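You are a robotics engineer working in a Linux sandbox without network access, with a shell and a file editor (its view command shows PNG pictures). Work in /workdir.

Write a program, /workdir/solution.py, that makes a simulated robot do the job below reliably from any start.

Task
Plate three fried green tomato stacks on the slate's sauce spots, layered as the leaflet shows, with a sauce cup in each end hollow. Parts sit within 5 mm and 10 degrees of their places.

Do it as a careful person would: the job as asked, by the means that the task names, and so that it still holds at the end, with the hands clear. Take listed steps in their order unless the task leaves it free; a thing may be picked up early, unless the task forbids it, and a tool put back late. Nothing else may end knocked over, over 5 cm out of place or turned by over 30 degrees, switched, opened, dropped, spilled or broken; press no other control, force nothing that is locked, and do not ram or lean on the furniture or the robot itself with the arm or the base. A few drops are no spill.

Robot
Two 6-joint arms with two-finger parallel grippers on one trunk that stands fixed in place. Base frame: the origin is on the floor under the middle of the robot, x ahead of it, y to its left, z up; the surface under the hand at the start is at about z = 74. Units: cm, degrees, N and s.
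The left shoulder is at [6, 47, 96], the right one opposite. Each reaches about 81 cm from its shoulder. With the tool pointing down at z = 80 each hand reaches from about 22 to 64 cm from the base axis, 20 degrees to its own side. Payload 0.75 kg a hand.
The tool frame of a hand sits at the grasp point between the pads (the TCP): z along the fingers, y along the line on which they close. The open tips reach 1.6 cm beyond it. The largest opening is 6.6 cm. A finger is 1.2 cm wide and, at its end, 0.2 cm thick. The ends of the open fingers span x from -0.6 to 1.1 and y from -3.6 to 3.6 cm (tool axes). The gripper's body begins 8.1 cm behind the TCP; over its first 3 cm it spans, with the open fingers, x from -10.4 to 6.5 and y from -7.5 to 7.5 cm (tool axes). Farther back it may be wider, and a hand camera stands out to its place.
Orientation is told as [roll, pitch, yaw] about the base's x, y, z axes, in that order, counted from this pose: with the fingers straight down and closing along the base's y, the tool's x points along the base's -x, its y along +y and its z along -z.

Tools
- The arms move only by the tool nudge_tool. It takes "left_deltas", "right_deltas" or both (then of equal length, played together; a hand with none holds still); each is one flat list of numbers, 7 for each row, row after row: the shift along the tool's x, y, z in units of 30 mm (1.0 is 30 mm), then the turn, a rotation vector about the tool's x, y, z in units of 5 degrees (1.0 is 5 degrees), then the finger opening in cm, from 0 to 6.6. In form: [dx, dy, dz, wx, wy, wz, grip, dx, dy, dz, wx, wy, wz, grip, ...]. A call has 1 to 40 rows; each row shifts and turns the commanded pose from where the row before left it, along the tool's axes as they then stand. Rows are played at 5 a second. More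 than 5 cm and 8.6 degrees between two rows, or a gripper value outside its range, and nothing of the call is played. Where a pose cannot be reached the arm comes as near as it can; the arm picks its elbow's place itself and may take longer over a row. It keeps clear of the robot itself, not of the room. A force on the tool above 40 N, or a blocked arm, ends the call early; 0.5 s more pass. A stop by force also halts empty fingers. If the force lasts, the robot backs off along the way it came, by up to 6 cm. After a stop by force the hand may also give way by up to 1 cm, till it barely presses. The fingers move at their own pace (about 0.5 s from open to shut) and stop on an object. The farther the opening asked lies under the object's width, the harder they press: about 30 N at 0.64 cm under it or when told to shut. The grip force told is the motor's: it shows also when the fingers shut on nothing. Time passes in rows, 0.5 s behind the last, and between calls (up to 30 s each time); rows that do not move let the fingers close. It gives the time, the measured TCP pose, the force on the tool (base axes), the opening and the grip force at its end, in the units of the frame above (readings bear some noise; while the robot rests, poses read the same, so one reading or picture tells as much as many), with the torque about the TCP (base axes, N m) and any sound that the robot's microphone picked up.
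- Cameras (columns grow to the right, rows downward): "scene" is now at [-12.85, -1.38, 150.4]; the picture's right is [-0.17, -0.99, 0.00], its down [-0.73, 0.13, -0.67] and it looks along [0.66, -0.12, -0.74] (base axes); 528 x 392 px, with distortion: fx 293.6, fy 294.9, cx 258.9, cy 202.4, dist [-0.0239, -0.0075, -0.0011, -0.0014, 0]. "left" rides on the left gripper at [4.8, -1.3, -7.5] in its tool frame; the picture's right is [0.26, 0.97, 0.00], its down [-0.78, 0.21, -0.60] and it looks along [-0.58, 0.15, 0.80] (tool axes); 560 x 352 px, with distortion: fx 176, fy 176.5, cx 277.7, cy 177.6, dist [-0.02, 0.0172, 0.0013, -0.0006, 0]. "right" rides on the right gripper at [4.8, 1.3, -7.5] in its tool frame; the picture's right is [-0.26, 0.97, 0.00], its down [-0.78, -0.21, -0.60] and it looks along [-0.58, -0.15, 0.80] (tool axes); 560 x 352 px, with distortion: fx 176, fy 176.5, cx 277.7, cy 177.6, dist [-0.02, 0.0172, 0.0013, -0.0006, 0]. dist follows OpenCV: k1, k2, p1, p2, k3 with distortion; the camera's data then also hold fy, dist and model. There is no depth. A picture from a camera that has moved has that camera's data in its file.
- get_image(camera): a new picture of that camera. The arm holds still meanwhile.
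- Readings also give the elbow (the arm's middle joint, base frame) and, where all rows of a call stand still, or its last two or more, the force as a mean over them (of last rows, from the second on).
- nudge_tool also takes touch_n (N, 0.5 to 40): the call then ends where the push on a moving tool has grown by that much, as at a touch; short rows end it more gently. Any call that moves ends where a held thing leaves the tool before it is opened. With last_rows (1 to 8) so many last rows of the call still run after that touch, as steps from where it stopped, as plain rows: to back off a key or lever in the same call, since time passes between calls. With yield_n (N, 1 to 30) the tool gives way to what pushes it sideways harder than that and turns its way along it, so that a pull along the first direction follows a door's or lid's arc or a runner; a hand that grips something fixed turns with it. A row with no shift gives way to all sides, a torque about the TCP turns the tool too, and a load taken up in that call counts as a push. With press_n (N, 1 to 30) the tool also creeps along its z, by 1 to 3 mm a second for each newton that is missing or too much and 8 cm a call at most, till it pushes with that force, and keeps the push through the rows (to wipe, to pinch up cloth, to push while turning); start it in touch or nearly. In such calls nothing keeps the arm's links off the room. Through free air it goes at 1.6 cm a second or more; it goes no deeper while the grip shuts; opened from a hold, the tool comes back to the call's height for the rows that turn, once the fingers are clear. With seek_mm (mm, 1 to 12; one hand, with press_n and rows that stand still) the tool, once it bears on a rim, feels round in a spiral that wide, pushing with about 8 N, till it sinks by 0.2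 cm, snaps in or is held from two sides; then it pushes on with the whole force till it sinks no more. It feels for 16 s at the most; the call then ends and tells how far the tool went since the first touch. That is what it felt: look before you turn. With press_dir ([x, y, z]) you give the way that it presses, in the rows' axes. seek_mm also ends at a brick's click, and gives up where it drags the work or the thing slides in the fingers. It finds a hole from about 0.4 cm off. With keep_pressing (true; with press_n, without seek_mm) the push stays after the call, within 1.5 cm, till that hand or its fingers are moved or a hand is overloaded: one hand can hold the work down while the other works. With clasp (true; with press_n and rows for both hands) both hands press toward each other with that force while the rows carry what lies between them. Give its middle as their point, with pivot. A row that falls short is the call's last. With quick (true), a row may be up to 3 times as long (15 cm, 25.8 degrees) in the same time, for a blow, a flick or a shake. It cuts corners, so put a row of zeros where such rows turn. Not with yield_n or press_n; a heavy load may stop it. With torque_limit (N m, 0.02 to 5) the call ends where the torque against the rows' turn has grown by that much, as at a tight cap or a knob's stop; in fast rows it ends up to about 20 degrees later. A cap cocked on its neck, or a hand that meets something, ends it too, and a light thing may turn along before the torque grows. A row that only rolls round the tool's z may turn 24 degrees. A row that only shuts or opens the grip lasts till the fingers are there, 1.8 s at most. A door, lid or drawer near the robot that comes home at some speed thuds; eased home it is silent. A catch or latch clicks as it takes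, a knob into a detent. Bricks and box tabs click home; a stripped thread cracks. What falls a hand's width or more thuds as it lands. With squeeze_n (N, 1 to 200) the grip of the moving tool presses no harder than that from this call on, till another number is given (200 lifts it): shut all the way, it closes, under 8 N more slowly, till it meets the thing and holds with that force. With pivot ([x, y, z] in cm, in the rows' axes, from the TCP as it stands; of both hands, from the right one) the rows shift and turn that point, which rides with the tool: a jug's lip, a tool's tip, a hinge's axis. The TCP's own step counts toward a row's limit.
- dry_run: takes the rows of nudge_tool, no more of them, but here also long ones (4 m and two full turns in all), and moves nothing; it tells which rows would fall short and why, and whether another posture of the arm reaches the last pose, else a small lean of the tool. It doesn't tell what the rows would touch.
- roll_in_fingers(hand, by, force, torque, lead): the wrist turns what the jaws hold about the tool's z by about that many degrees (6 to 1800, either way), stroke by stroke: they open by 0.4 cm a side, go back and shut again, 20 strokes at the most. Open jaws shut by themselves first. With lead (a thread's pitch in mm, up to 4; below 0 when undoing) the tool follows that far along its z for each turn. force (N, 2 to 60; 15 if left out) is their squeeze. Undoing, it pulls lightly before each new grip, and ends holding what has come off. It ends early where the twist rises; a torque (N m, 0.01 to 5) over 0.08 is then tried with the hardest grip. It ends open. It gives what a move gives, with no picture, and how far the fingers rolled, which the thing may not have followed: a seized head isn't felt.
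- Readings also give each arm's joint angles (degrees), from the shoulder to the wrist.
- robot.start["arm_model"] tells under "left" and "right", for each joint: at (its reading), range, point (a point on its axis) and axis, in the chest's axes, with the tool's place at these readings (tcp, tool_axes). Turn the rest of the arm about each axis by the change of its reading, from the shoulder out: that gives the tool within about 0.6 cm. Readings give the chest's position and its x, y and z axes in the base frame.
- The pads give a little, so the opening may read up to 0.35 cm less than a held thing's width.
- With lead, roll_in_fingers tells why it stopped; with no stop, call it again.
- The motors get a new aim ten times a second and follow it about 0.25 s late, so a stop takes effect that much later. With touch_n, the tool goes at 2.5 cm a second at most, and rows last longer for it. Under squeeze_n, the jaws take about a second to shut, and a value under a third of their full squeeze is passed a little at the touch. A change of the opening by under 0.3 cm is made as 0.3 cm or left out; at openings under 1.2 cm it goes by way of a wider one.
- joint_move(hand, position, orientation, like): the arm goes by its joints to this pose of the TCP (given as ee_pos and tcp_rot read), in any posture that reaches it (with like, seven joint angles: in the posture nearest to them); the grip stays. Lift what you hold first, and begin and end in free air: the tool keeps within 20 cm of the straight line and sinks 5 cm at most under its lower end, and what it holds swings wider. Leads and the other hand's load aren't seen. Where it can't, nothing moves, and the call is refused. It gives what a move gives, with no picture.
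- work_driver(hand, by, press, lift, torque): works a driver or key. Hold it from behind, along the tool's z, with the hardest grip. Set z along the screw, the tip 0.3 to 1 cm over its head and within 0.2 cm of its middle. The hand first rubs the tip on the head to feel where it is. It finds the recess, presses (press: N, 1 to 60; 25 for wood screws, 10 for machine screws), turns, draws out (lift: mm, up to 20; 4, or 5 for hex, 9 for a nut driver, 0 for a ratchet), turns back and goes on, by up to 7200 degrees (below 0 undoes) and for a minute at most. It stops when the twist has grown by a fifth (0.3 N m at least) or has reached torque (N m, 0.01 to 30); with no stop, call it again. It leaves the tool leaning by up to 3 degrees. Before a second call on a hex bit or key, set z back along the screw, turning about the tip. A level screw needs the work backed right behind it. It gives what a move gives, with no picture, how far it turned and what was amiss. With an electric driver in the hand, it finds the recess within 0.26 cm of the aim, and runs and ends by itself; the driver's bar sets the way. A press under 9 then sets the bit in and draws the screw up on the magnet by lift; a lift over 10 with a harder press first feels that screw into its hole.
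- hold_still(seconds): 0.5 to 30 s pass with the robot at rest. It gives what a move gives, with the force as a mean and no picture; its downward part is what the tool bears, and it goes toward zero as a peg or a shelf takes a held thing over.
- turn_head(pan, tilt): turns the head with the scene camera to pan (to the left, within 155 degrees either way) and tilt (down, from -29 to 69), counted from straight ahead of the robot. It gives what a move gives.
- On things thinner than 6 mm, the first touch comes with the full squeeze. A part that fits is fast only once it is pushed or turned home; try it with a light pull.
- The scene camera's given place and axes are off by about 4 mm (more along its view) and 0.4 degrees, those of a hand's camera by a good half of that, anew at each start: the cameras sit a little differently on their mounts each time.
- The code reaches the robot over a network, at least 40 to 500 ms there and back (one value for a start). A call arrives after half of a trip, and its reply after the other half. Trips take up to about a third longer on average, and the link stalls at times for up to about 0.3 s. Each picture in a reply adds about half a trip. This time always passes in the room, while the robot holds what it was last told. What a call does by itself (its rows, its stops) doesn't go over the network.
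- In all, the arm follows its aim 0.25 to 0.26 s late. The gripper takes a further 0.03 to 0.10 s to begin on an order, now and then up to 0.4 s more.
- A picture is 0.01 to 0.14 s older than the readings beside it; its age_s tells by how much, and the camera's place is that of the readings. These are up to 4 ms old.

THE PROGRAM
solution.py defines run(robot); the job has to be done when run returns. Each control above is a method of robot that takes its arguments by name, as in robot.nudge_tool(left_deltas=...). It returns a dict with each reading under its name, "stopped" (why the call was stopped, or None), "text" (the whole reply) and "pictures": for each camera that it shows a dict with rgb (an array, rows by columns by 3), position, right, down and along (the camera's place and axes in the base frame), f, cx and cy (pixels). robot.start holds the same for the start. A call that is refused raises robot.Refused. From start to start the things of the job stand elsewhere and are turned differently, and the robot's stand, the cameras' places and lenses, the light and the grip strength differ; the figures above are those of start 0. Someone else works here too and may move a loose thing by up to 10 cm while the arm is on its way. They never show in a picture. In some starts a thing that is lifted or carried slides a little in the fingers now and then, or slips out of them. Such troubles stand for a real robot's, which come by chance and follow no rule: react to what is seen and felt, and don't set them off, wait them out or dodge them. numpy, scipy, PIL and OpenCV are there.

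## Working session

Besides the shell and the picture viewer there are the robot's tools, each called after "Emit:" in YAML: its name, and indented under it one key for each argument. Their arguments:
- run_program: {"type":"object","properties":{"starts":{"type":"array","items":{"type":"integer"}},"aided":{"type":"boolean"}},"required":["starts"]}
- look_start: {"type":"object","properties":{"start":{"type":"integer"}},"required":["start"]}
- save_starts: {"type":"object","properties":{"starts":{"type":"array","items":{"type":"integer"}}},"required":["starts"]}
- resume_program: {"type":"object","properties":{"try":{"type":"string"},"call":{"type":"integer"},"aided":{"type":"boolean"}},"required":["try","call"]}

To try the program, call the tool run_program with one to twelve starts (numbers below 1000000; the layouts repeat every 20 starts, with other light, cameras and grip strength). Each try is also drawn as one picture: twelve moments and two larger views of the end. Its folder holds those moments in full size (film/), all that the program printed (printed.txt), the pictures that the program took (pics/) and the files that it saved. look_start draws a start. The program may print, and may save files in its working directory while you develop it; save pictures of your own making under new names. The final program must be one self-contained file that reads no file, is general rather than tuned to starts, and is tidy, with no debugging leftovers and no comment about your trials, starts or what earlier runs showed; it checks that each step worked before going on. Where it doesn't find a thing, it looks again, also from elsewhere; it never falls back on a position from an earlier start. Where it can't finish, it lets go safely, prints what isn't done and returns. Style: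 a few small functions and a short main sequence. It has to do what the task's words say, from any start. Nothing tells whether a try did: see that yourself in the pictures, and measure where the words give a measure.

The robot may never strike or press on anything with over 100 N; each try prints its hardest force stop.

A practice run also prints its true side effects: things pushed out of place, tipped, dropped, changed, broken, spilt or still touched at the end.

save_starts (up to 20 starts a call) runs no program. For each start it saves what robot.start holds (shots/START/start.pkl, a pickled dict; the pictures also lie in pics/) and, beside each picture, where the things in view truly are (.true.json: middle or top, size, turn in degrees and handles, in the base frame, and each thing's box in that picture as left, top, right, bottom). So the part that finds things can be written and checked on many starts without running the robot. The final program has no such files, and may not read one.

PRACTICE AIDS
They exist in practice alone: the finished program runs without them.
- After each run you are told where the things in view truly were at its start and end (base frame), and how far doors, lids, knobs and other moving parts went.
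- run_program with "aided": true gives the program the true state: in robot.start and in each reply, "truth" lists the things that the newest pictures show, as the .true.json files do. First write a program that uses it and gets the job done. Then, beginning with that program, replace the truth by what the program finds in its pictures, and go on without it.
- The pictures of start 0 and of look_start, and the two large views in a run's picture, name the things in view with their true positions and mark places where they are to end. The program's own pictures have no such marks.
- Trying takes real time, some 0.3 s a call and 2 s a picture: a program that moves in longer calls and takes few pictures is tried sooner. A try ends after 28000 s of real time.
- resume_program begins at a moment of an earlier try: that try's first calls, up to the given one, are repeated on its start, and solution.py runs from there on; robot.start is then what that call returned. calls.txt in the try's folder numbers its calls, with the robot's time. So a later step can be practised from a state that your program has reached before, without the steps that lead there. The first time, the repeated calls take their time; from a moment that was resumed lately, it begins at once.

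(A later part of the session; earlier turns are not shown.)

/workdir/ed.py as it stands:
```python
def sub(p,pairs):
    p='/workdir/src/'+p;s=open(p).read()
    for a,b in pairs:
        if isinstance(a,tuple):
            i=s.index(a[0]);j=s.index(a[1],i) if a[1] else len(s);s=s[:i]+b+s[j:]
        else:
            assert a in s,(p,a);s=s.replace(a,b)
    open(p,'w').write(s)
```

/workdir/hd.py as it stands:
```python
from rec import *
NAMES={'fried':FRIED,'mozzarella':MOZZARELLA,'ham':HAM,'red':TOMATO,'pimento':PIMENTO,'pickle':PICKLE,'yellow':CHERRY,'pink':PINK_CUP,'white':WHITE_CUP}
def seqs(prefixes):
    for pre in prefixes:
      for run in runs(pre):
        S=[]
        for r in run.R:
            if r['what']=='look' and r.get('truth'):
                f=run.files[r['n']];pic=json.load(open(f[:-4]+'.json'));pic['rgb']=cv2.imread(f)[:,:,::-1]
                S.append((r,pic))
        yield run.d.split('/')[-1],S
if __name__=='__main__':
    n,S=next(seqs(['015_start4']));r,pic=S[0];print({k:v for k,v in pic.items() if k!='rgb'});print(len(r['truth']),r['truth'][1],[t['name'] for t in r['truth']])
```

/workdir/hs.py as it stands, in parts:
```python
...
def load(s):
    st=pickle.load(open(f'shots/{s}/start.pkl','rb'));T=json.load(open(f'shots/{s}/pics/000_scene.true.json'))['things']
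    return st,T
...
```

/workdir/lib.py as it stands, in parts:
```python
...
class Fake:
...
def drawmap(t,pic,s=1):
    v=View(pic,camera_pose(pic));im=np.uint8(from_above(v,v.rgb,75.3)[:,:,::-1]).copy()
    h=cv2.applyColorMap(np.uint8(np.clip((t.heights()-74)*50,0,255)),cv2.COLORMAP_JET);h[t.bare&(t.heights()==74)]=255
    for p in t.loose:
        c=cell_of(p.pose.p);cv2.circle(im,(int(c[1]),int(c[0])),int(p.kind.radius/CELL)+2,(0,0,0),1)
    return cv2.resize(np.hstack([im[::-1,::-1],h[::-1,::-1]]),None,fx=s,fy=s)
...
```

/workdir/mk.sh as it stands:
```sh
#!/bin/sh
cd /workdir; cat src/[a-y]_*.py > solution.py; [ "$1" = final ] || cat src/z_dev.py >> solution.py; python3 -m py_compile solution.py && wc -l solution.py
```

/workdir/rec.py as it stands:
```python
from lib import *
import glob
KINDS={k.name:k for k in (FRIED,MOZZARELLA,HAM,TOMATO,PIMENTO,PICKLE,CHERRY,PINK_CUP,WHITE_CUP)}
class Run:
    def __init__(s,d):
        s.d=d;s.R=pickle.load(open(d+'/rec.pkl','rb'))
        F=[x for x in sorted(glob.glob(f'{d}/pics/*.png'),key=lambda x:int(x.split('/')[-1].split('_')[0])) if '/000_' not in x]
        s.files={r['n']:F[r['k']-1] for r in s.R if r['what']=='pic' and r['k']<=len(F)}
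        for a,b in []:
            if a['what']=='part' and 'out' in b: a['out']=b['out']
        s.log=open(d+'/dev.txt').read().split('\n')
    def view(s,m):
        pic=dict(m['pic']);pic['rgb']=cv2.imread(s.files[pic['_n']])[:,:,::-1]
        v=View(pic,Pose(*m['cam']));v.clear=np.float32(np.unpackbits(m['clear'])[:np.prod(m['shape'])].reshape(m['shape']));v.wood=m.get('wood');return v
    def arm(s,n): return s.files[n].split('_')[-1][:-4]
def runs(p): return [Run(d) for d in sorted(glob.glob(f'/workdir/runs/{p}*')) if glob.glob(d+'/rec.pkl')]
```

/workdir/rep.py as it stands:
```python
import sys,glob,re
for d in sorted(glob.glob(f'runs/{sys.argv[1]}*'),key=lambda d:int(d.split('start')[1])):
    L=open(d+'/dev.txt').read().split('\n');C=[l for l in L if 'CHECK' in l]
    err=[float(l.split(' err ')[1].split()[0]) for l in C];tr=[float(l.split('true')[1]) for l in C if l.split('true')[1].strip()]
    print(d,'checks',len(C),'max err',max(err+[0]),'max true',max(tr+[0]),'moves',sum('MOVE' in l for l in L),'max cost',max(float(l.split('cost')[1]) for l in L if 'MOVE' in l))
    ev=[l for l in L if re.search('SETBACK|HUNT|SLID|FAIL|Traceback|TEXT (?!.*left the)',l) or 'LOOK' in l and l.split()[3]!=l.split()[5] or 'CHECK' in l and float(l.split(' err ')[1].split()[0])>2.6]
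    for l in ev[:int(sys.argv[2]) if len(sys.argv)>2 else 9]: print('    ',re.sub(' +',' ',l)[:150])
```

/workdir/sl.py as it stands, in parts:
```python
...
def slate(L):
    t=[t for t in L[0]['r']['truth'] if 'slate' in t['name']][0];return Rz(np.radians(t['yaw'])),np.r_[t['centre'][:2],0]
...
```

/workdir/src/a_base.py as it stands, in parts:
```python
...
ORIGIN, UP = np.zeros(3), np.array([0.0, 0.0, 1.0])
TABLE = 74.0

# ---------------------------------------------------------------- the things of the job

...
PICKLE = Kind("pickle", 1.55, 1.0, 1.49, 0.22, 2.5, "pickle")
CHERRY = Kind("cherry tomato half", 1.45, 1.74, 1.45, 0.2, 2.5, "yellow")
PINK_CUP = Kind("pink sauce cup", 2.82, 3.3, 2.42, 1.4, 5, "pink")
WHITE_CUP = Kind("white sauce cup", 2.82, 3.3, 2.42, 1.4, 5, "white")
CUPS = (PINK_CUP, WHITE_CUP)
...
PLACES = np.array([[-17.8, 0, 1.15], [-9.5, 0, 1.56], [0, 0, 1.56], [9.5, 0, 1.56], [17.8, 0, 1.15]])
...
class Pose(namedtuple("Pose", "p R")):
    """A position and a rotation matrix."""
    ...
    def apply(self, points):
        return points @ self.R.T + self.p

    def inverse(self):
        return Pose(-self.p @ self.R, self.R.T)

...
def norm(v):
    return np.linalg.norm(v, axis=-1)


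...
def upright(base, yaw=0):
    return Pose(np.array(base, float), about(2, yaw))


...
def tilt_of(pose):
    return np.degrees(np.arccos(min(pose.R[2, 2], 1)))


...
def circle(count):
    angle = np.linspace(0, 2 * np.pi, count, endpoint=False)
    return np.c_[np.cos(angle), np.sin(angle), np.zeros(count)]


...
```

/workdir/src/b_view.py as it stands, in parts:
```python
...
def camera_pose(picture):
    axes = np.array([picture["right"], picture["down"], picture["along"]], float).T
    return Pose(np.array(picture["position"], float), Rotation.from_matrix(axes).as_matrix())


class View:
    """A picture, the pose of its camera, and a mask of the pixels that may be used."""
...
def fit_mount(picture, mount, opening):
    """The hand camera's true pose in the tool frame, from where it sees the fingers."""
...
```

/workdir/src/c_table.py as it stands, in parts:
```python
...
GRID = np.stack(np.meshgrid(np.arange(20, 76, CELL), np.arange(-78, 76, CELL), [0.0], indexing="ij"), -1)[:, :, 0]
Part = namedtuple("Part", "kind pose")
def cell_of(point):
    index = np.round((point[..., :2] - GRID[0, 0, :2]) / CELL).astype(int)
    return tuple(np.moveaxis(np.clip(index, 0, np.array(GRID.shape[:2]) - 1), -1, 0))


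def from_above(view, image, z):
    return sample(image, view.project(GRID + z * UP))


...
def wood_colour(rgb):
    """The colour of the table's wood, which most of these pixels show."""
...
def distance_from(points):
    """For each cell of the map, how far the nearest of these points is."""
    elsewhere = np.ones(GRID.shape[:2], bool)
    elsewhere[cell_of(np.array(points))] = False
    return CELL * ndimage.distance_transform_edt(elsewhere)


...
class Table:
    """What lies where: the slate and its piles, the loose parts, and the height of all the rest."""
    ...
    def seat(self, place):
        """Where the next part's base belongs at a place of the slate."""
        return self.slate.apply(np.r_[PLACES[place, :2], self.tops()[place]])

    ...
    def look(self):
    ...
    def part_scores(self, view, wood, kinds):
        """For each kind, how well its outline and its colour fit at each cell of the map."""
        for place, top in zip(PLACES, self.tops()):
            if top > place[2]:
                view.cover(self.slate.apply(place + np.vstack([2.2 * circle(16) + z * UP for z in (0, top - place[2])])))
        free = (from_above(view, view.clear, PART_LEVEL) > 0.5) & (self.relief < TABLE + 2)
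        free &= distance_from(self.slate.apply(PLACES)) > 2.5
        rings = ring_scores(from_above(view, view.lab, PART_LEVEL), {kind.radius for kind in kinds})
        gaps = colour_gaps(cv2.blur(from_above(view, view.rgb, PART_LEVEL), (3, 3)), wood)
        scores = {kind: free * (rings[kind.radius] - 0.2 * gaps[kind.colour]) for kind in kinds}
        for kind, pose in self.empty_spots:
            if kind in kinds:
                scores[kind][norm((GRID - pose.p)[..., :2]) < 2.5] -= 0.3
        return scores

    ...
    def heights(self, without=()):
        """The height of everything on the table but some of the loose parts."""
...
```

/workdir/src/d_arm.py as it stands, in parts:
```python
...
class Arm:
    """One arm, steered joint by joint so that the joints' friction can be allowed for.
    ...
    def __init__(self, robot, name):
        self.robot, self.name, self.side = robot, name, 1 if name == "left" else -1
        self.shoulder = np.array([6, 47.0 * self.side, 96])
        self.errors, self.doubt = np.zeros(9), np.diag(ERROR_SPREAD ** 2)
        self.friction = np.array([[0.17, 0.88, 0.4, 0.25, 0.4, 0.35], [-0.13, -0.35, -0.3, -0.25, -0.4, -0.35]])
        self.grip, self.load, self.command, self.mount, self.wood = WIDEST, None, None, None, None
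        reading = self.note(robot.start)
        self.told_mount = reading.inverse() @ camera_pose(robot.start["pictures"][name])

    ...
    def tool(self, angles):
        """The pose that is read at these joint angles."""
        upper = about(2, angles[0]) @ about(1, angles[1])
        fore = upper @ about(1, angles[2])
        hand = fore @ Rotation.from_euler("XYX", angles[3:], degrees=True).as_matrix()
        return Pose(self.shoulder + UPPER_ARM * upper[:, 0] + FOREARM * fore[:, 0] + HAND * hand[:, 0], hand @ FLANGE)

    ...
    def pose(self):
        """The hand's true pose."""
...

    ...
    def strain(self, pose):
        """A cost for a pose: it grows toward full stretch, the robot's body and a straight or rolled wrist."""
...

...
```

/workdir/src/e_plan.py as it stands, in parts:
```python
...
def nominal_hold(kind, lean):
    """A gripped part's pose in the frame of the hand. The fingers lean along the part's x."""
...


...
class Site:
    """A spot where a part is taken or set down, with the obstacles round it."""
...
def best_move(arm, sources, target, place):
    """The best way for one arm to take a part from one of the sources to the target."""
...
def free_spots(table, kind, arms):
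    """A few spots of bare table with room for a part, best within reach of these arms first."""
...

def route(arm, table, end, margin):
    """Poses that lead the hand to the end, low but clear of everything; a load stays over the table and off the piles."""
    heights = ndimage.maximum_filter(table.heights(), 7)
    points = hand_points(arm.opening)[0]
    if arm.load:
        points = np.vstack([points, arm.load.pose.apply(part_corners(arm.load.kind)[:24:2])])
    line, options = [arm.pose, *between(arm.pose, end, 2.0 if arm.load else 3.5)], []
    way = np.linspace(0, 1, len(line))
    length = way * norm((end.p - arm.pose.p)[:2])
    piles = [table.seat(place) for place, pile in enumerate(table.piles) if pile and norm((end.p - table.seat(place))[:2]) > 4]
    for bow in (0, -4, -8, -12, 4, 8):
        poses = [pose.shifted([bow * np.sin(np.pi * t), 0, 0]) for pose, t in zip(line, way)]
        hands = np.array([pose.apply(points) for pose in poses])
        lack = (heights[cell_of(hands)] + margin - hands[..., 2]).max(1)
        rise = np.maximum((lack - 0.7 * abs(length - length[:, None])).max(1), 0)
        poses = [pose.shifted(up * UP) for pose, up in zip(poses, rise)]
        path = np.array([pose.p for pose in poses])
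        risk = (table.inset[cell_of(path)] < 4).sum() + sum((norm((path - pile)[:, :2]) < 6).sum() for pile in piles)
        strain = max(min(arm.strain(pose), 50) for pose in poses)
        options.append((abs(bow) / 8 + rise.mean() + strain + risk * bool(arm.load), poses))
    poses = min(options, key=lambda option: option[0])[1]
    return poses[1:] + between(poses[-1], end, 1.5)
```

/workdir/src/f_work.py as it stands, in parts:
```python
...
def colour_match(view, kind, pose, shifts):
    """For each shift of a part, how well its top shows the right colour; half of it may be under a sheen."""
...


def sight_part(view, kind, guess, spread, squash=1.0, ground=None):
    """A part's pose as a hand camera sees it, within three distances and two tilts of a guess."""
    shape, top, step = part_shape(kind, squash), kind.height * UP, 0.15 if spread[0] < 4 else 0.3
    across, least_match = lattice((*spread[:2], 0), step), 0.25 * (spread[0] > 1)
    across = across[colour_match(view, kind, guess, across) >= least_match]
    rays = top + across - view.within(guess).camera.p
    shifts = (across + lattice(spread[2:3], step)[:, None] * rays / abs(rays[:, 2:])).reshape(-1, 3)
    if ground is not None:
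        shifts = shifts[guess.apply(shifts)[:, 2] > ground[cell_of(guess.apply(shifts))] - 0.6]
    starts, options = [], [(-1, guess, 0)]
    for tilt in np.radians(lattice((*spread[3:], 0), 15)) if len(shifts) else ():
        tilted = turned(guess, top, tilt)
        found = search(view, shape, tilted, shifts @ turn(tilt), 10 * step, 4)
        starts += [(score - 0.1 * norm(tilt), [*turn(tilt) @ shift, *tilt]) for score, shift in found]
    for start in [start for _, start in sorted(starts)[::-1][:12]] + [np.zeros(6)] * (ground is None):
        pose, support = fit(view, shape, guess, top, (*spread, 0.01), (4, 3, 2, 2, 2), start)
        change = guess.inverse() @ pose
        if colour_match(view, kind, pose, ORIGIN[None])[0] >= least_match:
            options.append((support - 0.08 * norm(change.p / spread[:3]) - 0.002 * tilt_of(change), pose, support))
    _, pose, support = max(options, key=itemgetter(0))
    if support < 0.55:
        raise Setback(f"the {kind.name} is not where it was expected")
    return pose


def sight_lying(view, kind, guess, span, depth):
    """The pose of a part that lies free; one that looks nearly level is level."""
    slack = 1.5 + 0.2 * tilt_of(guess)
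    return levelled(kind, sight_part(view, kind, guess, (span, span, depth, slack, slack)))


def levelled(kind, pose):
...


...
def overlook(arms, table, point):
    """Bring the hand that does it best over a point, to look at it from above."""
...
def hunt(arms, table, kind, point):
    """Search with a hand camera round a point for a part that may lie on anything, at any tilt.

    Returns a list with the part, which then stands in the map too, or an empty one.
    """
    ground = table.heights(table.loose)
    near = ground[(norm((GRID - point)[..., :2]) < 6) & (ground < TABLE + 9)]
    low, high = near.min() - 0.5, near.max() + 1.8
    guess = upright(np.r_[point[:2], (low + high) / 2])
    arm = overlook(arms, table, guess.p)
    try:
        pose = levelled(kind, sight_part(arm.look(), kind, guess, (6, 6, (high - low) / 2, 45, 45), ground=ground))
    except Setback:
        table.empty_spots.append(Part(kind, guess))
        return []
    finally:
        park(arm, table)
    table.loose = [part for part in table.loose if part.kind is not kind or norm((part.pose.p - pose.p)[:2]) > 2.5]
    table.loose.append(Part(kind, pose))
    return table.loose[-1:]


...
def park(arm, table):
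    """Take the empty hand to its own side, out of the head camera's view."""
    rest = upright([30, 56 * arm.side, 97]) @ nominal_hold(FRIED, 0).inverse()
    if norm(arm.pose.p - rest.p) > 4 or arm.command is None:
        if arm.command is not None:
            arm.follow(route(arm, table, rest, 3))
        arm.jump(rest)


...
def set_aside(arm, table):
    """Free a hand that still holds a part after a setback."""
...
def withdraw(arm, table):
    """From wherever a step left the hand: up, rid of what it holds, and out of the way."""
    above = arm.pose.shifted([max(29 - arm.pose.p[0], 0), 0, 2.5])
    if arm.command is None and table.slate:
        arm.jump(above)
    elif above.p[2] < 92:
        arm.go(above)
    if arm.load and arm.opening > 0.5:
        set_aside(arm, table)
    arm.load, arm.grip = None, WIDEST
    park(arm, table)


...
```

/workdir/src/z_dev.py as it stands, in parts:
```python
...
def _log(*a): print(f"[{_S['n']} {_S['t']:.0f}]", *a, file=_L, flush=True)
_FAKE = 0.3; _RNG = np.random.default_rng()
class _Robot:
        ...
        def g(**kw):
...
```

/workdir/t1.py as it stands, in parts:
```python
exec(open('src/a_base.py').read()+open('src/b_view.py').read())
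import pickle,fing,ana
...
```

```bash
cd /workdir && for s in 17 22 18 19 4; do echo "== $s"; grep -E "FAKE|HUNT|FAIL|SETBACK the (fin|.*reach)|left the tool.*\{|Traceback" runs/016_start$s/dev.txt | sed -E 's/TEXT FAKE //; s/array//; s/ sup \[.*\] true/ true/' | tr -s ' ' | cut -c1-125 | uniq -f2 | head -$([ $s = 17 -o $s = 22 ] && echo 30 || echo 12); done; python3 rep.py 016 0
```

```text
== 17
[23 41] DROP at [44.28, -3.5, 79.97] w 0.0
[31 70] HUNT fried tomato [44.44 -3.37 77.76] -> (([44.96, 1.79, 75.74]), 0)
[110 190] DROP at [58.65, -11.42, 86.59] w 0.0
[116 210] part FAIL mozzarella [ 58.41 -10.49 78.85] true [58.0, -14.2] z74.0 tilt0
[118 224] HUNT mozzarella [ 58.41 -10.49 84.17] ->
[168 307] DROP at [44.7, -0.11, 81.1] w 0.0
[176 337] HUNT ham [44.41 0.32 78.95] -> (([44.41, 0.41, 77.01]), 0)
[208 387] DROP at [43.91, -10.06, 86.66] w 0.0
[216 414] HUNT mozzarella [44.15 -9.2 84.8 ] -> (([45.84, -9.85, 76.84]), 0)
[247 459] DROP at [41.79, 4.64, 81.85] w 0.0
[255 490] HUNT red tomato [41.47 5.64 79.76] -> (([37.49, 1.16, 75.22]), 35)
[265 505] DROP at [44.98, 9.35, 82.3] w 0.0
[273 534] HUNT red tomato [44.52 9.88 80.41] -> (([43.76, 9.54, 77.9 ]), 0)
[428 776] DROP at [44.53, 8.78, 84.9] w 0.04
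[436 806] HUNT pickle [44.28 9.66 82.74] -> (([44.08, 8.91, 80.58]), 0)
[446 819] DROP at [44.81, 9.37, 84.71] w 0.0
[454 844] HUNT pickle [44.31 9.4 82.85] -> (([44.28, 9.21, 80.44]), 0)
[465 858] DROP at [45.11, 9.2, 85.01] w 0.0
[473 882] HUNT pickle [44.55 9.42 83.15] -> (([44.62, 8.65, 80.44]), 22)
[482 898] part FAIL pickle [44.62 8.98 82.54] true [44.7, 8.8] z82.6 tilt1
[485 900] DROP at [48.66, 49.65, 78.61] w 0.07
[491 918] part FAIL pickle [44.63 8.88 78.64] true [47.9, 45.1] z73.6 tilt54
[493 924] HUNT pickle [44.63 8.88 82.67] ->
[503 936] DROP at [32.33, -16.4, 80.84] w 0.0
[511 959] HUNT pickle [ 32.57 -15.46 79.01] -> (([ 32.95, -20.32, 74.03]), 0)
[580 1065] SETBACK the pickle or its place is out of reach
== 22
[130 227] DROP at [44.32, -6.75, 79.19] w 0.0
[138 255] HUNT ham [45.75 -7.7 77.26] -> (([ 43.24, -10.68, 74.9 ]), 13)
[148 269] DROP at [47.73, -2.72, 78.05] w 0.0
[156 298] HUNT ham [49.2 -3.82 76.05] -> (([49.15, -3.94, 73.93]), 0)
[208 385] DROP at [41.69, 18.85, 82.36] w 0.0
[216 414] HUNT red tomato [43.06 19.09 80.14] -> (([44.56, 14.58, 75.26]), 0)
[286 530] DROP at [38.44, -10.21, 79.94] w 0.0
[294 556] HUNT red tomato [ 39.95 -11.48 77.76] -> (([ 40.88, -16.71, 74.27]), 0)
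[371 680] DROP at [42.85, 32.8, 82.32] w 0.0
[379 706] HUNT fried tomato [43.97 33.12 80.24] -> (([45.01, 36.63, 75.22]), 22)
[387 719] SETBACK the fingers do not get round the fried tomato
[395 737] HUNT fried tomato [45.45 36.6 75.68] -> (([45.11, 36.69, 75.17]), 23)
[406 751] DROP at [39.95, 24.02, 83.64] w 0.0
[414 782] HUNT fried tomato [41. 24.19 81.57] -> (([40.47, 25.08, 79.14]), 0)
[486 903] DROP at [44.71, -16.18, 78.4] w 0.0
[494 926] HUNT cherry tomato half [ 46.14 -17.09 76.49] -> (([ 45.46, -22.33, 74. ]), 0)
[520 974] DROP at [37.73, 15.45, 84.75] w 0.0
[528 1000] HUNT cherry tomato half [39. 15.32 82.84] -> (([39.89, 14.27, 80.36]), 0)
[561 1050] DROP at [31.94, -10.75, 80.54] w 0.0
[569 1076] HUNT pickle [ 33.56 -11.98 78.39] -> (([ 32.8 , -16.18, 74.67]), 0)
[601 1128] DROP at [34.8, -0.16, 85.45] w 0.0
[607 1151] part FAIL pink sauce cup [35.33 -0.36 78.39] sup [0.42 0.37 0.56 0.45 0.42 0.37 0.48 0.41 0.34 0.37 0.46 0.27] 
[609 1158] HUNT pink sauce cup [35.33 -0.36 82.34] ->
[611 1163] part FAIL pink sauce cup [ 70.82 -51.82 74. ] sup [0.1] 
[617 1176] part FAIL pink sauce cup [ 70.88 -51.87 75.4 ] sup [] 
[619 1181] HUNT pink sauce cup [ 70.88 -51.87 79.98] ->
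[621 1186] part FAIL pink sauce cup [ 70.82 -51.82 74. ] sup [0.08] 
[627 1198] part FAIL pink sauce cup [ 70.58 -51.84 75.4 ] sup [] 
[629 1204] HUNT pink sauce cup [ 70.58 -51.84 79.95] ->
[631 1208] part FAIL pink sauce cup [ 70.82 -51.82 74. ] sup [0.17] 
== 18
[44 80] DROP at [34.87, 19.44, 79.86] w 0.0
[52 106] HUNT fried tomato [34.63 19.05 77.79] -> (([35.13, 23.86, 77.1 ]), 19)
[60 121] TEXT nudge_tool stopped in row 1 (left hand): the held thing left the tool; the commanded pose is now the measured o
[70 145] part FAIL fried tomato [50.8 20.8 74.65] true [36.2, 24.1] z75.6 tilt0
[72 151] HUNT fried tomato [50.8 20.8 74. ] ->
[228 427] DROP at [43.14, 16.39, 81.11] w 0.0
[236 454] HUNT red tomato [42.96 15.93 78.87] -> (([45.35, 11.51, 73.72]), 0)
[464 847] DROP at [31.51, -8.18, 81.42] w 0.0
[472 872] HUNT pickle [31.34 -8.94 79.12] -> (([ 31.51, -13.88, 73.92]), 25)
[479 888] SETBACK the fingers do not get round the pickle
[487 909] HUNT pickle [ 31.9 -13.9 74.63] -> (([ 31.19, -13.6 , 73.89]), 0)
== 19
[58 106] DROP at [47.22, 18.37, 79.21] w 0.08
[66 130] HUNT fried tomato [47.64 18.88 77.33] -> (([47.98, 24.37, 75.23]), 7)
[121 211] DROP at [34.29, -25.98, 79.29] w 0.0
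[129 235] HUNT mozzarella [ 34.27 -26.91 77.47] -> (([ 35.07, -27.95, 75.69]), 0)
[131 239] part FAIL mozzarella [ 35.07 -27.95 75.69] true [34.5, -32.1] z75.4 tilt1
[139 258] HUNT mozzarella [ 35.21 -27.95 80.53] -> (([ 34.77, -32.14, 75.41]), 0)
[188 337] DROP at [52.7, -12.34, 79.93] w 0.0
[196 362] HUNT ham [ 53.13 -13.22 77.93] -> (([ 52.25, -18.78, 75.05]), 27)
[408 705] DROP at [50.87, 19.45, 81.5] w 0.0
[416 730] HUNT fried tomato [51.23 19.97 79.62] -> (([52.68, 24.55, 75.07]), 11)
== 4
[92 151] DROP at [32.74, 0.3, 78.03] w 0.05
[100 180] HUNT mozzarella [32.32 0.02 76.21] -> (([32.59, -0.47, 74.12]), 40)
[102 186] part FAIL mozzarella [32.59 -0.47 74.12] true [32.6, -0.5] z74.0 tilt0
[110 208] HUNT mozzarella [30.33 2.18 77.83] -> (([32.8 , -0.03, 74.1 ]), 38)
[112 214] part FAIL mozzarella [32.8 -0.03 74.1 ] true [32.6, -0.5] z74.0 tilt0
[120 237] HUNT mozzarella [30.15 -1.09 78.06] -> (([32.21, -0.05, 74.09]), 0)
[190 350] DROP at [48.91, -5.01, 80.17] w 0.0
[198 378] HUNT mozzarella [49.01 -4.96 78.14] -> (([50.74, -9.43, 75.47]), 0)
[231 427] DROP at [35.37, -4.5, 77.97] w 0.0
[239 456] HUNT red tomato [34.94 -4.71 76.14] -> (([37.44, -9.3 , 74.81]), 19)
[271 505] DROP at [33.84, 2.9, 78.19] w 0.0
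[279 536] HUNT pimento cheese [33.62 2.73 76.23] -> (([36.4 , -1.12, 73.97]), 0)
runs/016_start4 checks 17 max err 1.7 max true 1.9 moves 33 max cost 12.7
runs/016_start16 checks 17 max err 1.9 max true 2.2 moves 34 max cost 22.5
runs/016_start17 checks 15 max err 2.7 max true 2.8 moves 26 max cost 55.3
runs/016_start18 checks 18 max err 3.8 max true 2.2 moves 25 max cost 29.5
runs/016_start19 checks 17 max err 1.7 max true 2.4 moves 28 max cost 5.5
runs/016_start22 checks 15 max err 1.7 max true 2.3 moves 41 max cost 28.2
```

```bash
cd /workdir && cat > p2.py <<'E'
from hd import *
run=runs('016_start17')[0];r=[r for r in run.R if r['what']=='look'][-1]
f=run.files[r['n']];pic=json.load(open(f[:-4]+'.json'));pic['rgb']=cv2.imread(f)[:,:,::-1]
t=Table(Fake(pic));t.piles=[[KINDS[k] for k in p] for p in r['piles']];t.look()
class R: start=pickle.load(open('shots/17/start.pkl','rb'))
arms=[Arm(R,'left'),Arm(R,'right')]
parts=[p for p in t.loose if p.kind is PICKLE];print([p.pose.p for p in parts],r['loose'])
src=[Site(t,p) for p in parts];tg=Site(t,Part(PICKLE,upright(t.seat(3))))
print([best_move(a,src,tg,3).cost for a in arms])
for s in free_spots(t,PICKLE,arms): print(s.part.pose.p,[(round(best_move(a,src,s,None).cost,1),round(best_move(a,[s],tg,3).cost,1)) for a in arms])
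cv2.imwrite('v/z.png',drawmap(t,pic,1.6))
E
python3 p2.py; grep -E "MOVE|part pickle|load|grip" runs/016_start17/dev.txt | awk -F'[][ ]' '$2>=465 && $2<=486' | tr -s ' ' | cut -c1-150
```

```text
[array([ 73.8 , -68.62,  74.  ])] [('pickle', array([ 73.8 , -68.62,  74.  ])), ('pink sauce cup', array([32.8 , 30.56, 74.37])), ('white sauce cup', array([32.8 , 39.64, 74.37]))]
[inf, inf]
[31.6  0.  74. ] [(inf, np.float64(5.2)), (inf, np.float64(0.0))]
[31.6  4.  74. ] [(inf, np.float64(5.4)), (inf, np.float64(0.2))]
[31.6 -4.  74. ] [(inf, np.float64(5.0)), (inf, np.float64(0.0))]
[471 875] part pickle [44.62 8.65 80.44] d_mm [ 0.7 -7.7 18. ] tilt [-2.8 20.9] sup 0.88 true [44.6, 8.9] z80.6 tilt0
[473 882] MOVE pickle left [44.62 8.65 80.44] -> 1 [44.47 9.75 80.48] lean 0 yaws -80 -80 cost 3.5
[475 887] part pickle [44.53 8.8 80.14] d_mm [-0.9 1.5 -3. ] tilt [-2.9 19.8] sup 0.79 true [44.6, 8.9] z80.6 tilt0
[477 889] part pickle [44.55 8.99 80.21] d_mm [0.3 2. 0.7] tilt [-5.4 16.6] sup 0.68 true [44.6, 8.9] z80.6 tilt0
[480 896] grip 0 -> 2.84 moved [-0.3 -0.5 -0.1]
```

View /workdir/v/z.png

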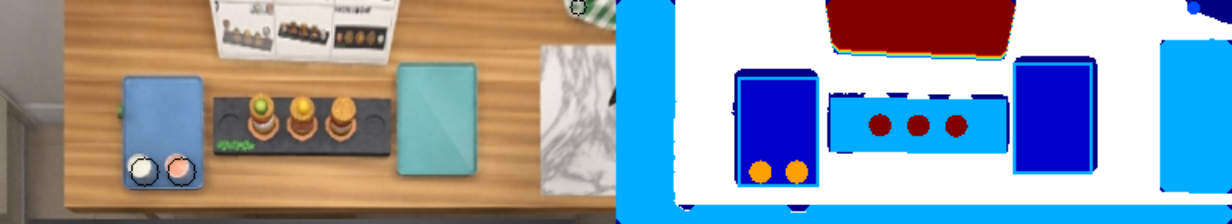

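```bash
cd /workdir && cat > /tmp/e.py <<'E'
import sys; sys.path.insert(0,'/workdir')
from ed import sub
sub('a_base.py',[("TABLE = 74.0\n","TABLE = 74.0\nSHOULDERS = {\"left\": np.array([6, 47.0, 96]), \"right\": np.array([6, -47.0, 96])}\n")])
sub('d_arm.py',[('''        self.robot, self.name, self.side = robot, name, 1 if name == "left" else -1
        self.shoulder = np.array([6, 47.0 * self.side, 96])
''','''        self.robot, self.name, self.shoulder = robot, name, SHOULDERS[name]
''')])
sub('c_table.py',[
('''        free &= distance_from(self.slate.apply(PLACES)) > 2.5
''','''        free &= (distance_from(self.slate.apply(PLACES)) > 2.5) & (self.inset > 0)
        free &= np.any([norm((GRID - shoulder)[..., :2]) < 68 for shoulder in SHOULDERS.values()], 0)
'''),
("[..., :2]) < 2.5] -= 0.3","[..., :2]) < 4] -= 0.3")])
sub('f_work.py',[
("[30, 56 * arm.side, 97]","arm.shoulder * [5, 1.2, 1]"),
('''    """A part's pose as a hand camera sees it, within three distances and two tilts of a guess."""''',
'''    """A part's pose as a hand camera sees it, within three distances and two tilts of a guess.

    With a map of the ground, poses that would sink into it count less.
    """'''),
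('''        change = guess.inverse() @ pose
        if colour_match(view, kind, pose, ORIGIN[None])[0] >= least_match:
            options.append((support - 0.08 * norm(change.p / spread[:3]) - 0.002 * tilt_of(change), pose, support))
''','''        change, foot = guess.inverse() @ pose, pose.apply(kind.foot * circle(12))
        sunk = 0 if ground is None else max((ground[cell_of(foot)] - foot[:, 2]).max() - 0.3, 0)
        if colour_match(view, kind, pose, ORIGIN[None])[0] >= least_match:
            options.append((support - 0.08 * norm(change.p / spread[:3]) - 0.003 * tilt_of(change) - 0.3 * sunk, pose, support))
'''),
(("    ground = table.heights(table.loose)","    except Setback:\n        table.empty"),'''    ground = ndimage.minimum_filter(table.heights(table.loose), 5)
    near = ground[(norm((GRID - point)[..., :2]) < 8) & (ground < TABLE + 9)]
    low, high = near.min() - 0.5, near.max() + 1.8
    guess = upright(np.r_[point[:2], (low + high) / 2])
    arm = overlook(arms, table, guess.p + 3 * UP)
    try:
        pose = levelled(kind, sight_part(arm.look(), kind, guess, (8, 8, (high - low) / 2, 45, 45), ground=ground))
'''),
('''    if arm.load and arm.opening > 0.5:
        set_aside(arm, table)
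''','''    if arm.load:
        table.lost = (arm.load.kind, arm.pose.apply(arm.load.pose.p))
        if arm.opening > 0.5:
            set_aside(arm, table)
'''),
])
E
python3 /tmp/e.py && ./mk.sh && cat > r2.py <<'E'
from rec import *
from multiprocessing import Pool
def one(a):
    run,r=a;v=run.view(r['view']);k=KINDS[r['kind']];n=r['view']['pic']['_n'];sp=(8,8,*r['spread'][2:]);t0=time.time()
    try:p=levelled(k,sight_part(v,k,Pose(*r['pose']),sp,ground=ndimage.minimum_filter(r['k']['ground'],5)))
    except Setback:p=None
    o=levelled(k,Pose(*r['out'])) if 'out' in r else None
    sl=[q for q in run.R if q['what']=='look' and q['n']<=n and q.get('truth')][-1];ts=[t for t in sl['truth'] if 'slate' in t['name']][0];off=sl['slate'][0][:2]-ts['centre'][:2]
    T=[t for t in r['truth']+sl['truth'] if k.name.split()[0] in t['name']]
    def f(p):
        if p is None:return None
        if not T:return '?'
        t=min(T,key=lambda t:norm(np.r_[t['centre'][:2]+off,t['centre'][2]]-p.apply(k.height/2*UP)));e=p.apply(k.height/2*UP)-np.r_[t['centre'][:2]+off,t['centre'][2]]
        return round(float(norm(e[:2])),1),round(float(e[2]),1),round(tilt_of(p)),t['tilt']
    return run.d[-2:],n,k.name[:6],f(p),f(o),round(time.time()-t0,1)
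J=[]
for run in runs(sys.argv[1]):
    J+=[(run,r) for r in run.R if r['what']=='part' and r['k']]
R=Pool(2).map(one,J,1)
ok=lambda f:f and f!='?' and f[0]<1.2 and abs(f[1])<.6 and abs(f[2]-f[3])<9
print(len(R),'new ok',sum(bool(ok(r[3])) for r in R),'old ok',sum(bool(ok(r[4])) for r in R),'time',np.mean([r[5] for r in R]),max(r[5] for r in R))
for r in R:
    if not ok(r[3]) and (r[3] or r[4]):print(*r)
E
OMP_NUM_THREADS=1 python3 r2.py 016; cat > c2.py <<'E'
from rec import *
from collections import defaultdict
class R: start=pickle.load(open('shots/17/start.pkl','rb'))
A={n:Arm(R,n) for n in('left','right')};D=defaultdict(list)
for run in runs('015')+runs('014'):
    kind=None
    for r in run.R:
        if r['what']=='part':kind=r['kind']
        if r['what']=='drive' and r['load'] and len(r['targets'])>6:
            P=np.array([A[r['arm']].tool(q).p for q in r['targets']]);D[kind[:5]].append((P[:,2].max()-74-KINDS[kind].tips-1.6,P[:,2].mean()-74-KINDS[kind].tips-1.6))
for k,d in D.items():print(k,len(d),'max',np.percentile(np.array(d)[:,0],[10,50,90,100]).round(1),'mean',np.mean(d,0)[1].round(1))
E
python3 c2.py
```

```text
1265 solution.py
68 new ok 45 old ok 41 time 2.5470588235294116 18.7
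16 495 pickle (0.1, -0.5, 22, 37) (0.1, -0.5, 22, 37) 2.3
16 675 white  ? ? 2.0
17 116 mozzar (9.3, 9.5, 47, 0) None 18.7
17 471 pickle (0.2, -0.0, 20, 0) (0.2, -0.2, 22, 0) 2.1
18 50 fried  (0.3, 1.4, 19, 0) (0.3, 1.4, 19, 0) 1.7
18 470 pickle (0.2, -0.4, 12, 0) (0.2, -0.5, 25, 0) 0.8
19 127 mozzar (4.4, 0.2, 0, 1) (4.4, 0.2, 0, 1) 4.7
22 377 fried  (0.3, -0.2, 22, 34) (0.3, -0.2, 22, 34) 2.8
22 393 fried  (0.2, -0.3, 23, 35) (0.2, -0.3, 23, 35) 2.5
t4 507 cherry (0.5, -0.4, 0, 17) (0.5, -0.4, 0, 17) 0.4
fried 79 max [ 3.7  4.5  7.7 10.9] mean 4.5
mozza 33 max [3.4 5.3 5.5 5.7] mean 3.9
ham 15 max [3.6 5.3 5.5 5.6] mean 4.1
red t 30 max [3.4 6.4 6.6 6.8] mean 4.4
pimen 14 max [3.6 6.5 6.6 6.7] mean 4.6
pickl 29 max [3.4 8.8 9.2 9.2] mean 5.4
cherr 19 max [ 3.6  9.  22.2 23.3] mean 7.5
white 19 max [3.4 5.6 8.4 9.6] mean 3.9
pink  12 max [3.6 3.7 8.9 9.6] mean 4.0
```

```bash
cd /workdir && cat > /tmp/e.py <<'E'
import sys; sys.path.insert(0,'/workdir')
from ed import sub
sub('f_work.py',[
("- 0.003 * tilt_of(change)","- 0.003 * tilt_of(pose)"),
("        change, foot = guess.inverse() @ pose, pose.apply(kind.foot * circle(12))\n","        change, foot = guess.inverse().apply(pose.p), pose.apply(kind.foot * circle(12))\n"),
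("norm(change.p / spread[:3])","norm(change / spread[:3])"),
("    slack = 1.5 + 0.2 * tilt_of(guess)\n","    slack = 1.5 if tilt_of(guess) < 1 else 20\n"),
('''    ground = ndimage.minimum_filter(table.heights(table.loose), 5)
''','''    ground = ndimage.minimum_filter(table.heights(table.loose), 5) + 99 * (table.relief > TABLE + 2)
'''),
])
E
python3 /tmp/e.py && ./mk.sh && cat > r3.py <<'E'
from rec import *
for run in runs('016'):
    for r in run.R:
        if r['what']=='part' and not r['a'] and not r['k'] and r['spread'][3]>1.6 and r['spread'][2]>.2:
            v=run.view(r['view']);k=KINDS[r['kind']];n=r['view']['pic']['_n'];g=Pose(*r['pose'])
            if tilt_of(g)<1:continue
            try:p=sight_lying(v,k,g,r['spread'][0],r['spread'][2]);s=(round(tilt_of(p)),round(p.p[2],1))
            except Setback:s=None
            T=[t for t in r['truth'] if k.name.split()[0] in t['name']]
            t=min(T,key=lambda t:norm(np.array(t['centre'])-g.p)) if T else None
            print(run.d[-2:],n,k.name[:4],round(tilt_of(g)),'new',*(s or [None]),'old',round(tilt_of(Pose(*r['out']))) if 'out' in r else None,'true',t and t['tilt'],t and round(t['centre'][2]-k.height/2,1),end=' | ')
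E
python3 r3.py; echo; cat > c3.py <<'E'
from hd import *
from collections import defaultdict
import os
if not os.path.exists('routes.pkl'):
    J=[]
    for run in runs('015')+runs('014'):
        for r in run.R:
            if r['what']=='look':lk=r
            if r['what']=='part':kind=r['kind'];pr=r
            if r['what']=='drive' and r['load'] and len(r['targets'])>8 and pr['a'] and (KINDS[kind] in CUPS or np.random.rand()<.25):
                f=run.files[lk['n']];pic=json.load(open(f[:-4]+'.json'));pic['rgb']=cv2.imread(f)[:,:,::-1]
                t=Table(Fake(pic));t.piles=[[KINDS[k] for k in p] for p in lk['piles']];t.look()
                t.loose=[p for p in t.loose if norm((p.pose.p-pr['pose'][0])[:2])>2.5]
                J.append((kind,r['arm'],r['q0'],r['targets'][-1],pr['pose'],tuple(t.slate),lk['piles'],t.relief,t.inset,[(p.kind.name,tuple(p.pose)) for p in t.loose]))
    pickle.dump(J,open('routes.pkl','wb'))
J=pickle.load(open('routes.pkl','rb'))
class R: start=pickle.load(open('shots/17/start.pkl','rb'))
src=open('src/e_plan.py').read();src=src[src.index('def route'):]
for name,rep in (('now',[]),('flat',[('np.sin(np.pi * t)','min(2 * np.sin(np.pi * t), 1)')]),('flat2',[('np.sin(np.pi * t)','min(2 * np.sin(np.pi * t), 1)'),('rise.mean()','rise.mean() + rise.max() / 2')])):
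    s=src
    for a,b in rep:assert a in s;s=s.replace(a,b)
    exec(s);D=defaultdict(list)
    for kind,an,q0,q1,hp,sl,piles,relief,inset,loose in J:
        a=Arm(R,an);a.angles=q0;k=KINDS[kind];a.opening=2*k.radius;h=a.pose.inverse()@Pose(*hp);n=nominal_hold(k,np.degrees(np.arcsin(norm(a.pose.R[:2,2]))));a.load=Part(k,n)
        t=Table(None);t.slate=Pose(*sl);t.piles=[[KINDS[x] for x in p] for p in piles];t.relief=relief;t.inset=inset;t.loose=[Part(KINDS[x],Pose(*p)) for x,p in loose]
        P=route(a,t,a.tool(q1),1.8);B=np.array([p.apply(n.p) for p in P]);drop=B[:,2]-relief[cell_of(B)]
        D['cup' if k in CUPS else 'food'].append((drop.max(),drop.mean(),(inset[cell_of(B)]<3).mean(),norm(np.diff(B,axis=0)).max(),max(a.strain(p) for p in P)))
    print(name,{k:(len(d),np.mean(d,0),np.max(d,0)) for k,d in D.items()})
E
python3 c3.py
```

```text
1265 solution.py
16 499 pick 22 new 31 74.8 old 28 true 37 74.8 | 16 501 pick 28 new 34 74.8 old 33 true 37 74.8 | 17 257 red  35 new 33 75.3 old 33 true 36 75.4 | 17 259 red  33 new 33 75.3 old 33 true 36 75.4 | 17 475 pick 22 new 0 80.2 old 20 true 0 80.6 | 17 477 pick 20 new 0 80.3 old 18 true 0 80.6 | 18 54 frie 19 new 11 76.6 old 14 true 0 75.6 | 18 56 frie 14 new 9 76.1 old 10 true 0 75.6 | 18 474 pick 25 new 0 74.0 old 19 true 0 74.4 | 18 476 pick 19 new 0 74.1 old 19 true 0 74.4 | 19 68 frie 7 new 8 75.2 old 7 true 7 75.3 | 19 70 frie 7 new 8 75.2 old 7 true 7 75.3 | 19 198 ham 27 new 27 75.1 old 28 true 28 75.0 | 19 200 ham 28 new 27 75.1 old 27 true 28 75.0 | 19 418 frie 11 new 14 75.1 old 12 true 15 75.1 | 19 420 frie 12 new 15 75.1 old 14 true 15 75.1 | 22 140 ham 13 new 13 74.9 old 13 true 13 75.0 | 22 142 ham 13 new 13 74.9 old 13 true 13 75.0 | 22 381 frie 22 new 23 75.1 old 22 true 34 75.4 | 22 383 frie 22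 new 24 75.1 old 23 true 34 75.4 | 22 397 frie 23 new 24 75.2 old 23 true 35 75.4 | 22 399 frie 23 new 25 75.2 old 24 true 35 75.4 | t4 102 mozz 40 new None old None true 0 74.0 | t4 112 mozz 38 new 12 73.8 old None true 0 74.0 | t4 241 red  19 new 20 74.8 old 20 true 22 74.9 | t4 243 red  20 new 20 74.8 old 21 true 22 74.9 | t4 549 cher 20 new 15 80.4 old 19 true 0 80.5 | t4 551 cher 19 new 18 80.5 old 19 true 0 80.5 | t4 657 pink 18 new 17 74.9 old 17 true None None | t4 659 pink 17 new 17 75.0 old 17 true None None | 
now {'food': (52, array([5.06, 3.81, 0.  , 2.25, 0.22]), array([21.68, 11.36,  0.  ,  3.29,  3.73])), 'cup': (30, array([4.69, 3.27, 0.  , 2.35, 0.16]), array([7.96, 5.04, 0.  , 3.7 , 1.51]))}
flat {'food': (52, array([5.16, 3.82, 0.  , 2.46, 0.22]), array([21.68, 11.36,  0.  ,  4.05,  3.73])), 'cup': (30, array([4.82, 3.33, 0.  , 2.46, 0.27]), array([8.33, 5.04, 0.  , 4.87, 3.62]))}
flat2 {'food': (52, array([5.16, 3.83, 0.  , 2.65, 0.23]), array([21.68, 11.36,  0.  ,  5.08,  3.73])), 'cup': (30, array([4.71, 3.28, 0.  , 2.5 , 0.39]), array([8.33, 5.04, 0.  , 4.87, 3.62]))}
```

Emit:
save_starts:
  starts: [40,41,42,43,44,45,46,47,48,49,50,51,52,53,54,55,56,57,58,59]

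```text
shots/40: start.pkl, pics/000_scene.true.json, pics/000_right.true.json, pics/000_left.true.json
shots/41: start.pkl, pics/000_scene.true.json, pics/000_right.true.json, pics/000_left.true.json
shots/42: start.pkl, pics/000_scene.true.json, pics/000_right.true.json, pics/000_left.true.json
shots/43: start.pkl, pics/000_scene.true.json, pics/000_right.true.json, pics/000_left.true.json
shots/44: start.pkl, pics/000_scene.true.json, pics/000_right.true.json, pics/000_left.true.json
shots/45: start.pkl, pics/000_scene.true.json, pics/000_right.true.json, pics/000_left.true.json
shots/46: start.pkl, pics/000_scene.true.json, pics/000_right.true.json, pics/000_left.true.json
shots/47: start.pkl, pics/000_scene.true.json, pics/000_right.true.json, pics/000_left.true.json
shots/48: start.pkl, pics/000_scene.true.json, pics/000_right.true.json, pics/000_left.true.json
shots/49: start.pkl, pics/000_scene.true.json, pics/000_right.true.json, pics/000_left.true.json
shots/50: start.pkl, pics/000_scene.true.json, pics/000_right.true.json, pics/000_left.true.json
shots/51: start.pkl, pics/000_scene.true.json, pics/000_right.true.json, pics/000_left.true.json
shots/52: start.pkl, pics/000_scene.true.json, pics/000_right.true.json, pics/000_left.true.json
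shots/53: start.pkl, pics/000_scene.true.json, pics/000_right.true.json, pics/000_left.true.json
shots/54: start.pkl, pics/000_scene.true.json, pics/000_right.true.json, pics/000_left.true.json
shots/55: start.pkl, pics/000_scene.true.json, pics/000_right.true.json, pics/000_left.true.json
shots/56: start.pkl, pics/000_scene.true.json, pics/000_right.true.json, pics/000_left.true.json
shots/57: start.pkl, pics/000_scene.true.json, pics/000_right.true.json, pics/000_left.true.json
shots/58: start.pkl, pics/000_scene.true.json, pics/000_right.true.json, pics/000_left.true.json
shots/59: start.pkl, pics/000_scene.true.json, pics/000_right.true.json, pics/000_left.true.json
```

Emit:
save_starts:
  starts: [60,61,62,63,64,65,66,67,68,69,70,71,72,73,74,75,76,77,78,79]

```text
shots/60: start.pkl, pics/000_scene.true.json, pics/000_right.true.json, pics/000_left.true.json
shots/61: start.pkl, pics/000_scene.true.json, pics/000_right.true.json, pics/000_left.true.json
shots/62: start.pkl, pics/000_scene.true.json, pics/000_right.true.json, pics/000_left.true.json
shots/63: start.pkl, pics/000_scene.true.json, pics/000_right.true.json, pics/000_left.true.json
shots/64: start.pkl, pics/000_scene.true.json, pics/000_right.true.json, pics/000_left.true.json
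shots/65: start.pkl, pics/000_scene.true.json, pics/000_right.true.json, pics/000_left.true.json
shots/66: start.pkl, pics/000_scene.true.json, pics/000_right.true.json, pics/000_left.true.json
shots/67: start.pkl, pics/000_scene.true.json, pics/000_right.true.json, pics/000_left.true.json
shots/68: start.pkl, pics/000_scene.true.json, pics/000_right.true.json, pics/000_left.true.json
shots/69: start.pkl, pics/000_scene.true.json, pics/000_right.true.json, pics/000_left.true.json
shots/70: start.pkl, pics/000_scene.true.json, pics/000_right.true.json, pics/000_left.true.json
shots/71: start.pkl, pics/000_scene.true.json, pics/000_right.true.json, pics/000_left.true.json
shots/72: start.pkl, pics/000_scene.true.json, pics/000_right.true.json, pics/000_left.true.json
shots/73: start.pkl, pics/000_scene.true.json, pics/000_right.true.json, pics/000_left.true.json
shots/74: start.pkl, pics/000_scene.true.json, pics/000_right.true.json, pics/000_left.true.json
shots/75: start.pkl, pics/000_scene.true.json, pics/000_right.true.json, pics/000_left.true.json
shots/76: start.pkl, pics/000_scene.true.json, pics/000_right.true.json, pics/000_left.true.json
shots/77: start.pkl, pics/000_scene.true.json, pics/000_right.true.json, pics/000_left.true.json
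shots/78: start.pkl, pics/000_scene.true.json, pics/000_right.true.json, pics/000_left.true.json
shots/79: start.pkl, pics/000_scene.true.json, pics/000_right.true.json, pics/000_left.true.json
```

Emit:
save_starts:
  starts: [80,81,82,83,84,85,86,87,88,89,90,91,92,93,94,95,96,97,98,99]

```text
shots/80: start.pkl, pics/000_scene.true.json, pics/000_right.true.json, pics/000_left.true.json
shots/81: start.pkl, pics/000_scene.true.json, pics/000_right.true.json, pics/000_left.true.json
shots/82: start.pkl, pics/000_scene.true.json, pics/000_right.true.json, pics/000_left.true.json
shots/83: start.pkl, pics/000_scene.true.json, pics/000_right.true.json, pics/000_left.true.json
shots/84: start.pkl, pics/000_scene.true.json, pics/000_right.true.json, pics/000_left.true.json
shots/85: start.pkl, pics/000_scene.true.json, pics/000_right.true.json, pics/000_left.true.json
shots/86: start.pkl, pics/000_scene.true.json, pics/000_right.true.json, pics/000_left.true.json
shots/87: start.pkl, pics/000_scene.true.json, pics/000_right.true.json, pics/000_left.true.json
shots/88: start.pkl, pics/000_scene.true.json, pics/000_right.true.json, pics/000_left.true.json
shots/89: start.pkl, pics/000_scene.true.json, pics/000_right.true.json, pics/000_left.true.json
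shots/90: start.pkl, pics/000_scene.true.json, pics/000_right.true.json, pics/000_left.true.json
shots/91: start.pkl, pics/000_scene.true.json, pics/000_right.true.json, pics/000_left.true.json
shots/92: start.pkl, pics/000_scene.true.json, pics/000_right.true.json, pics/000_left.true.json
shots/93: start.pkl, pics/000_scene.true.json, pics/000_right.true.json, pics/000_left.true.json
shots/94: start.pkl, pics/000_scene.true.json, pics/000_right.true.json, pics/000_left.true.json
shots/95: start.pkl, pics/000_scene.true.json, pics/000_right.true.json, pics/000_left.true.json
shots/96: start.pkl, pics/000_scene.true.json, pics/000_right.true.json, pics/000_left.true.json
shots/97: start.pkl, pics/000_scene.true.json, pics/000_right.true.json, pics/000_left.true.json
shots/98: start.pkl, pics/000_scene.true.json, pics/000_right.true.json, pics/000_left.true.json
shots/99: start.pkl, pics/000_scene.true.json, pics/000_right.true.json, pics/000_left.true.json
```

```bash
cd /workdir && cat > /tmp/e.py <<'E'
import sys; sys.path.insert(0,'/workdir')
from ed import sub
sub('f_work.py',[
("(8, 8, (high - low) / 2, 45, 45), ground=ground))","(8, 8, (high - low) / 2, tilt, tilt), ground=ground))"),
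("    low, high = near.min() - 0.5, near.max() + 1.8\n","    low, high, tilt = near.min() - 0.5, near.max() + 1.8, 1 if kind is CHERRY else 45\n"),
])
sub('z_dev.py',[("_FAKE = 0.3","_FAKE = 0")])
E
python3 /tmp/e.py && ./mk.sh && cat > h4.py <<'E'
from hd import *
from multiprocessing import Pool
def one(s):
    st=pickle.load(open(f'shots/{s}/start.pkl','rb'));pic=st['pictures']['scene'];T=json.load(open(f'shots/{s}/pics/000_scene.true.json'))['things'];t=Table(Fake(pic))
    class R:start=st
    sup=[fit_mount(st['pictures'][n],Arm(R,n).told_mount,st[n+'_width'])[1] for n in('left','right')]
    try:t.look()
    except Setback as e:return s,str(e),sup
    sl=[x for x in T if 'slate' in x['name']][0];off=t.slate.p[:2]-sl['centre'][:2];bad=[]
    for x in T:
        k=NAMES.get(x['name'].split()[0])
        if k:
            e=min([norm(q.pose.p[:2]-off-x['centre'][:2]) for q in t.loose if q.kind is k]+[99])
            if e>1.5:bad.append((k.name,x['centre'][:2],round(e,1)))
    yaw=(np.degrees(np.arctan2(t.slate.R[1,0],t.slate.R[0,0]))-sl['yaw']+180)%360-180;c={q.kind:q.pose.p for q in t.loose if q.kind in CUPS}
    if len(c)<2 or abs(c[WHITE_CUP][1]-c[PINK_CUP][1]-9)>1:bad.append(('cups',c.values()))
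    if abs(yaw)>1.5 or norm(off)>2.5:bad.append(('slate',yaw,off))
    v=View(pic,camera_pose(pic));w=wood_colour(from_above(v,v.rgb,TABLE)[15:100,50:-50])
    leaf=t.relief>TABLE+2
    if leaf.sum()<1000:bad.append(('leaflet',leaf.sum()))
    return s,bad,sup,w,pic['f']
R=Pool(2).map(one,range(int(sys.argv[1]),int(sys.argv[2])))
for r in R:
    if r[1] or min(r[2])<.8:print(*r)
W=np.array([r[3] for r in R if len(r)>3]);print('wood',W.min(0),W.max(0),'f',min(r[4] for r in R),max(r[4] for r in R),'bright',[r[0] for r in R if r[3][0]>236],'dark',[r[0] for r in R if r[3][0]<160])
E
OMP_NUM_THREADS=1 python3 h4.py 40 100
```

```text
1265 solution.py
50 [('mozzarella', [58.4, -22.9], np.float64(2.2))] [np.float64(0.9998930480104147), np.float64(1.0)] [196.81 145.8   94.  ] 254.7
wood [158.84 116.09  72.03] [252.83 201.14 130.82] f 231.3 296.9 bright [53, 59, 87, 89] dark [90]
```

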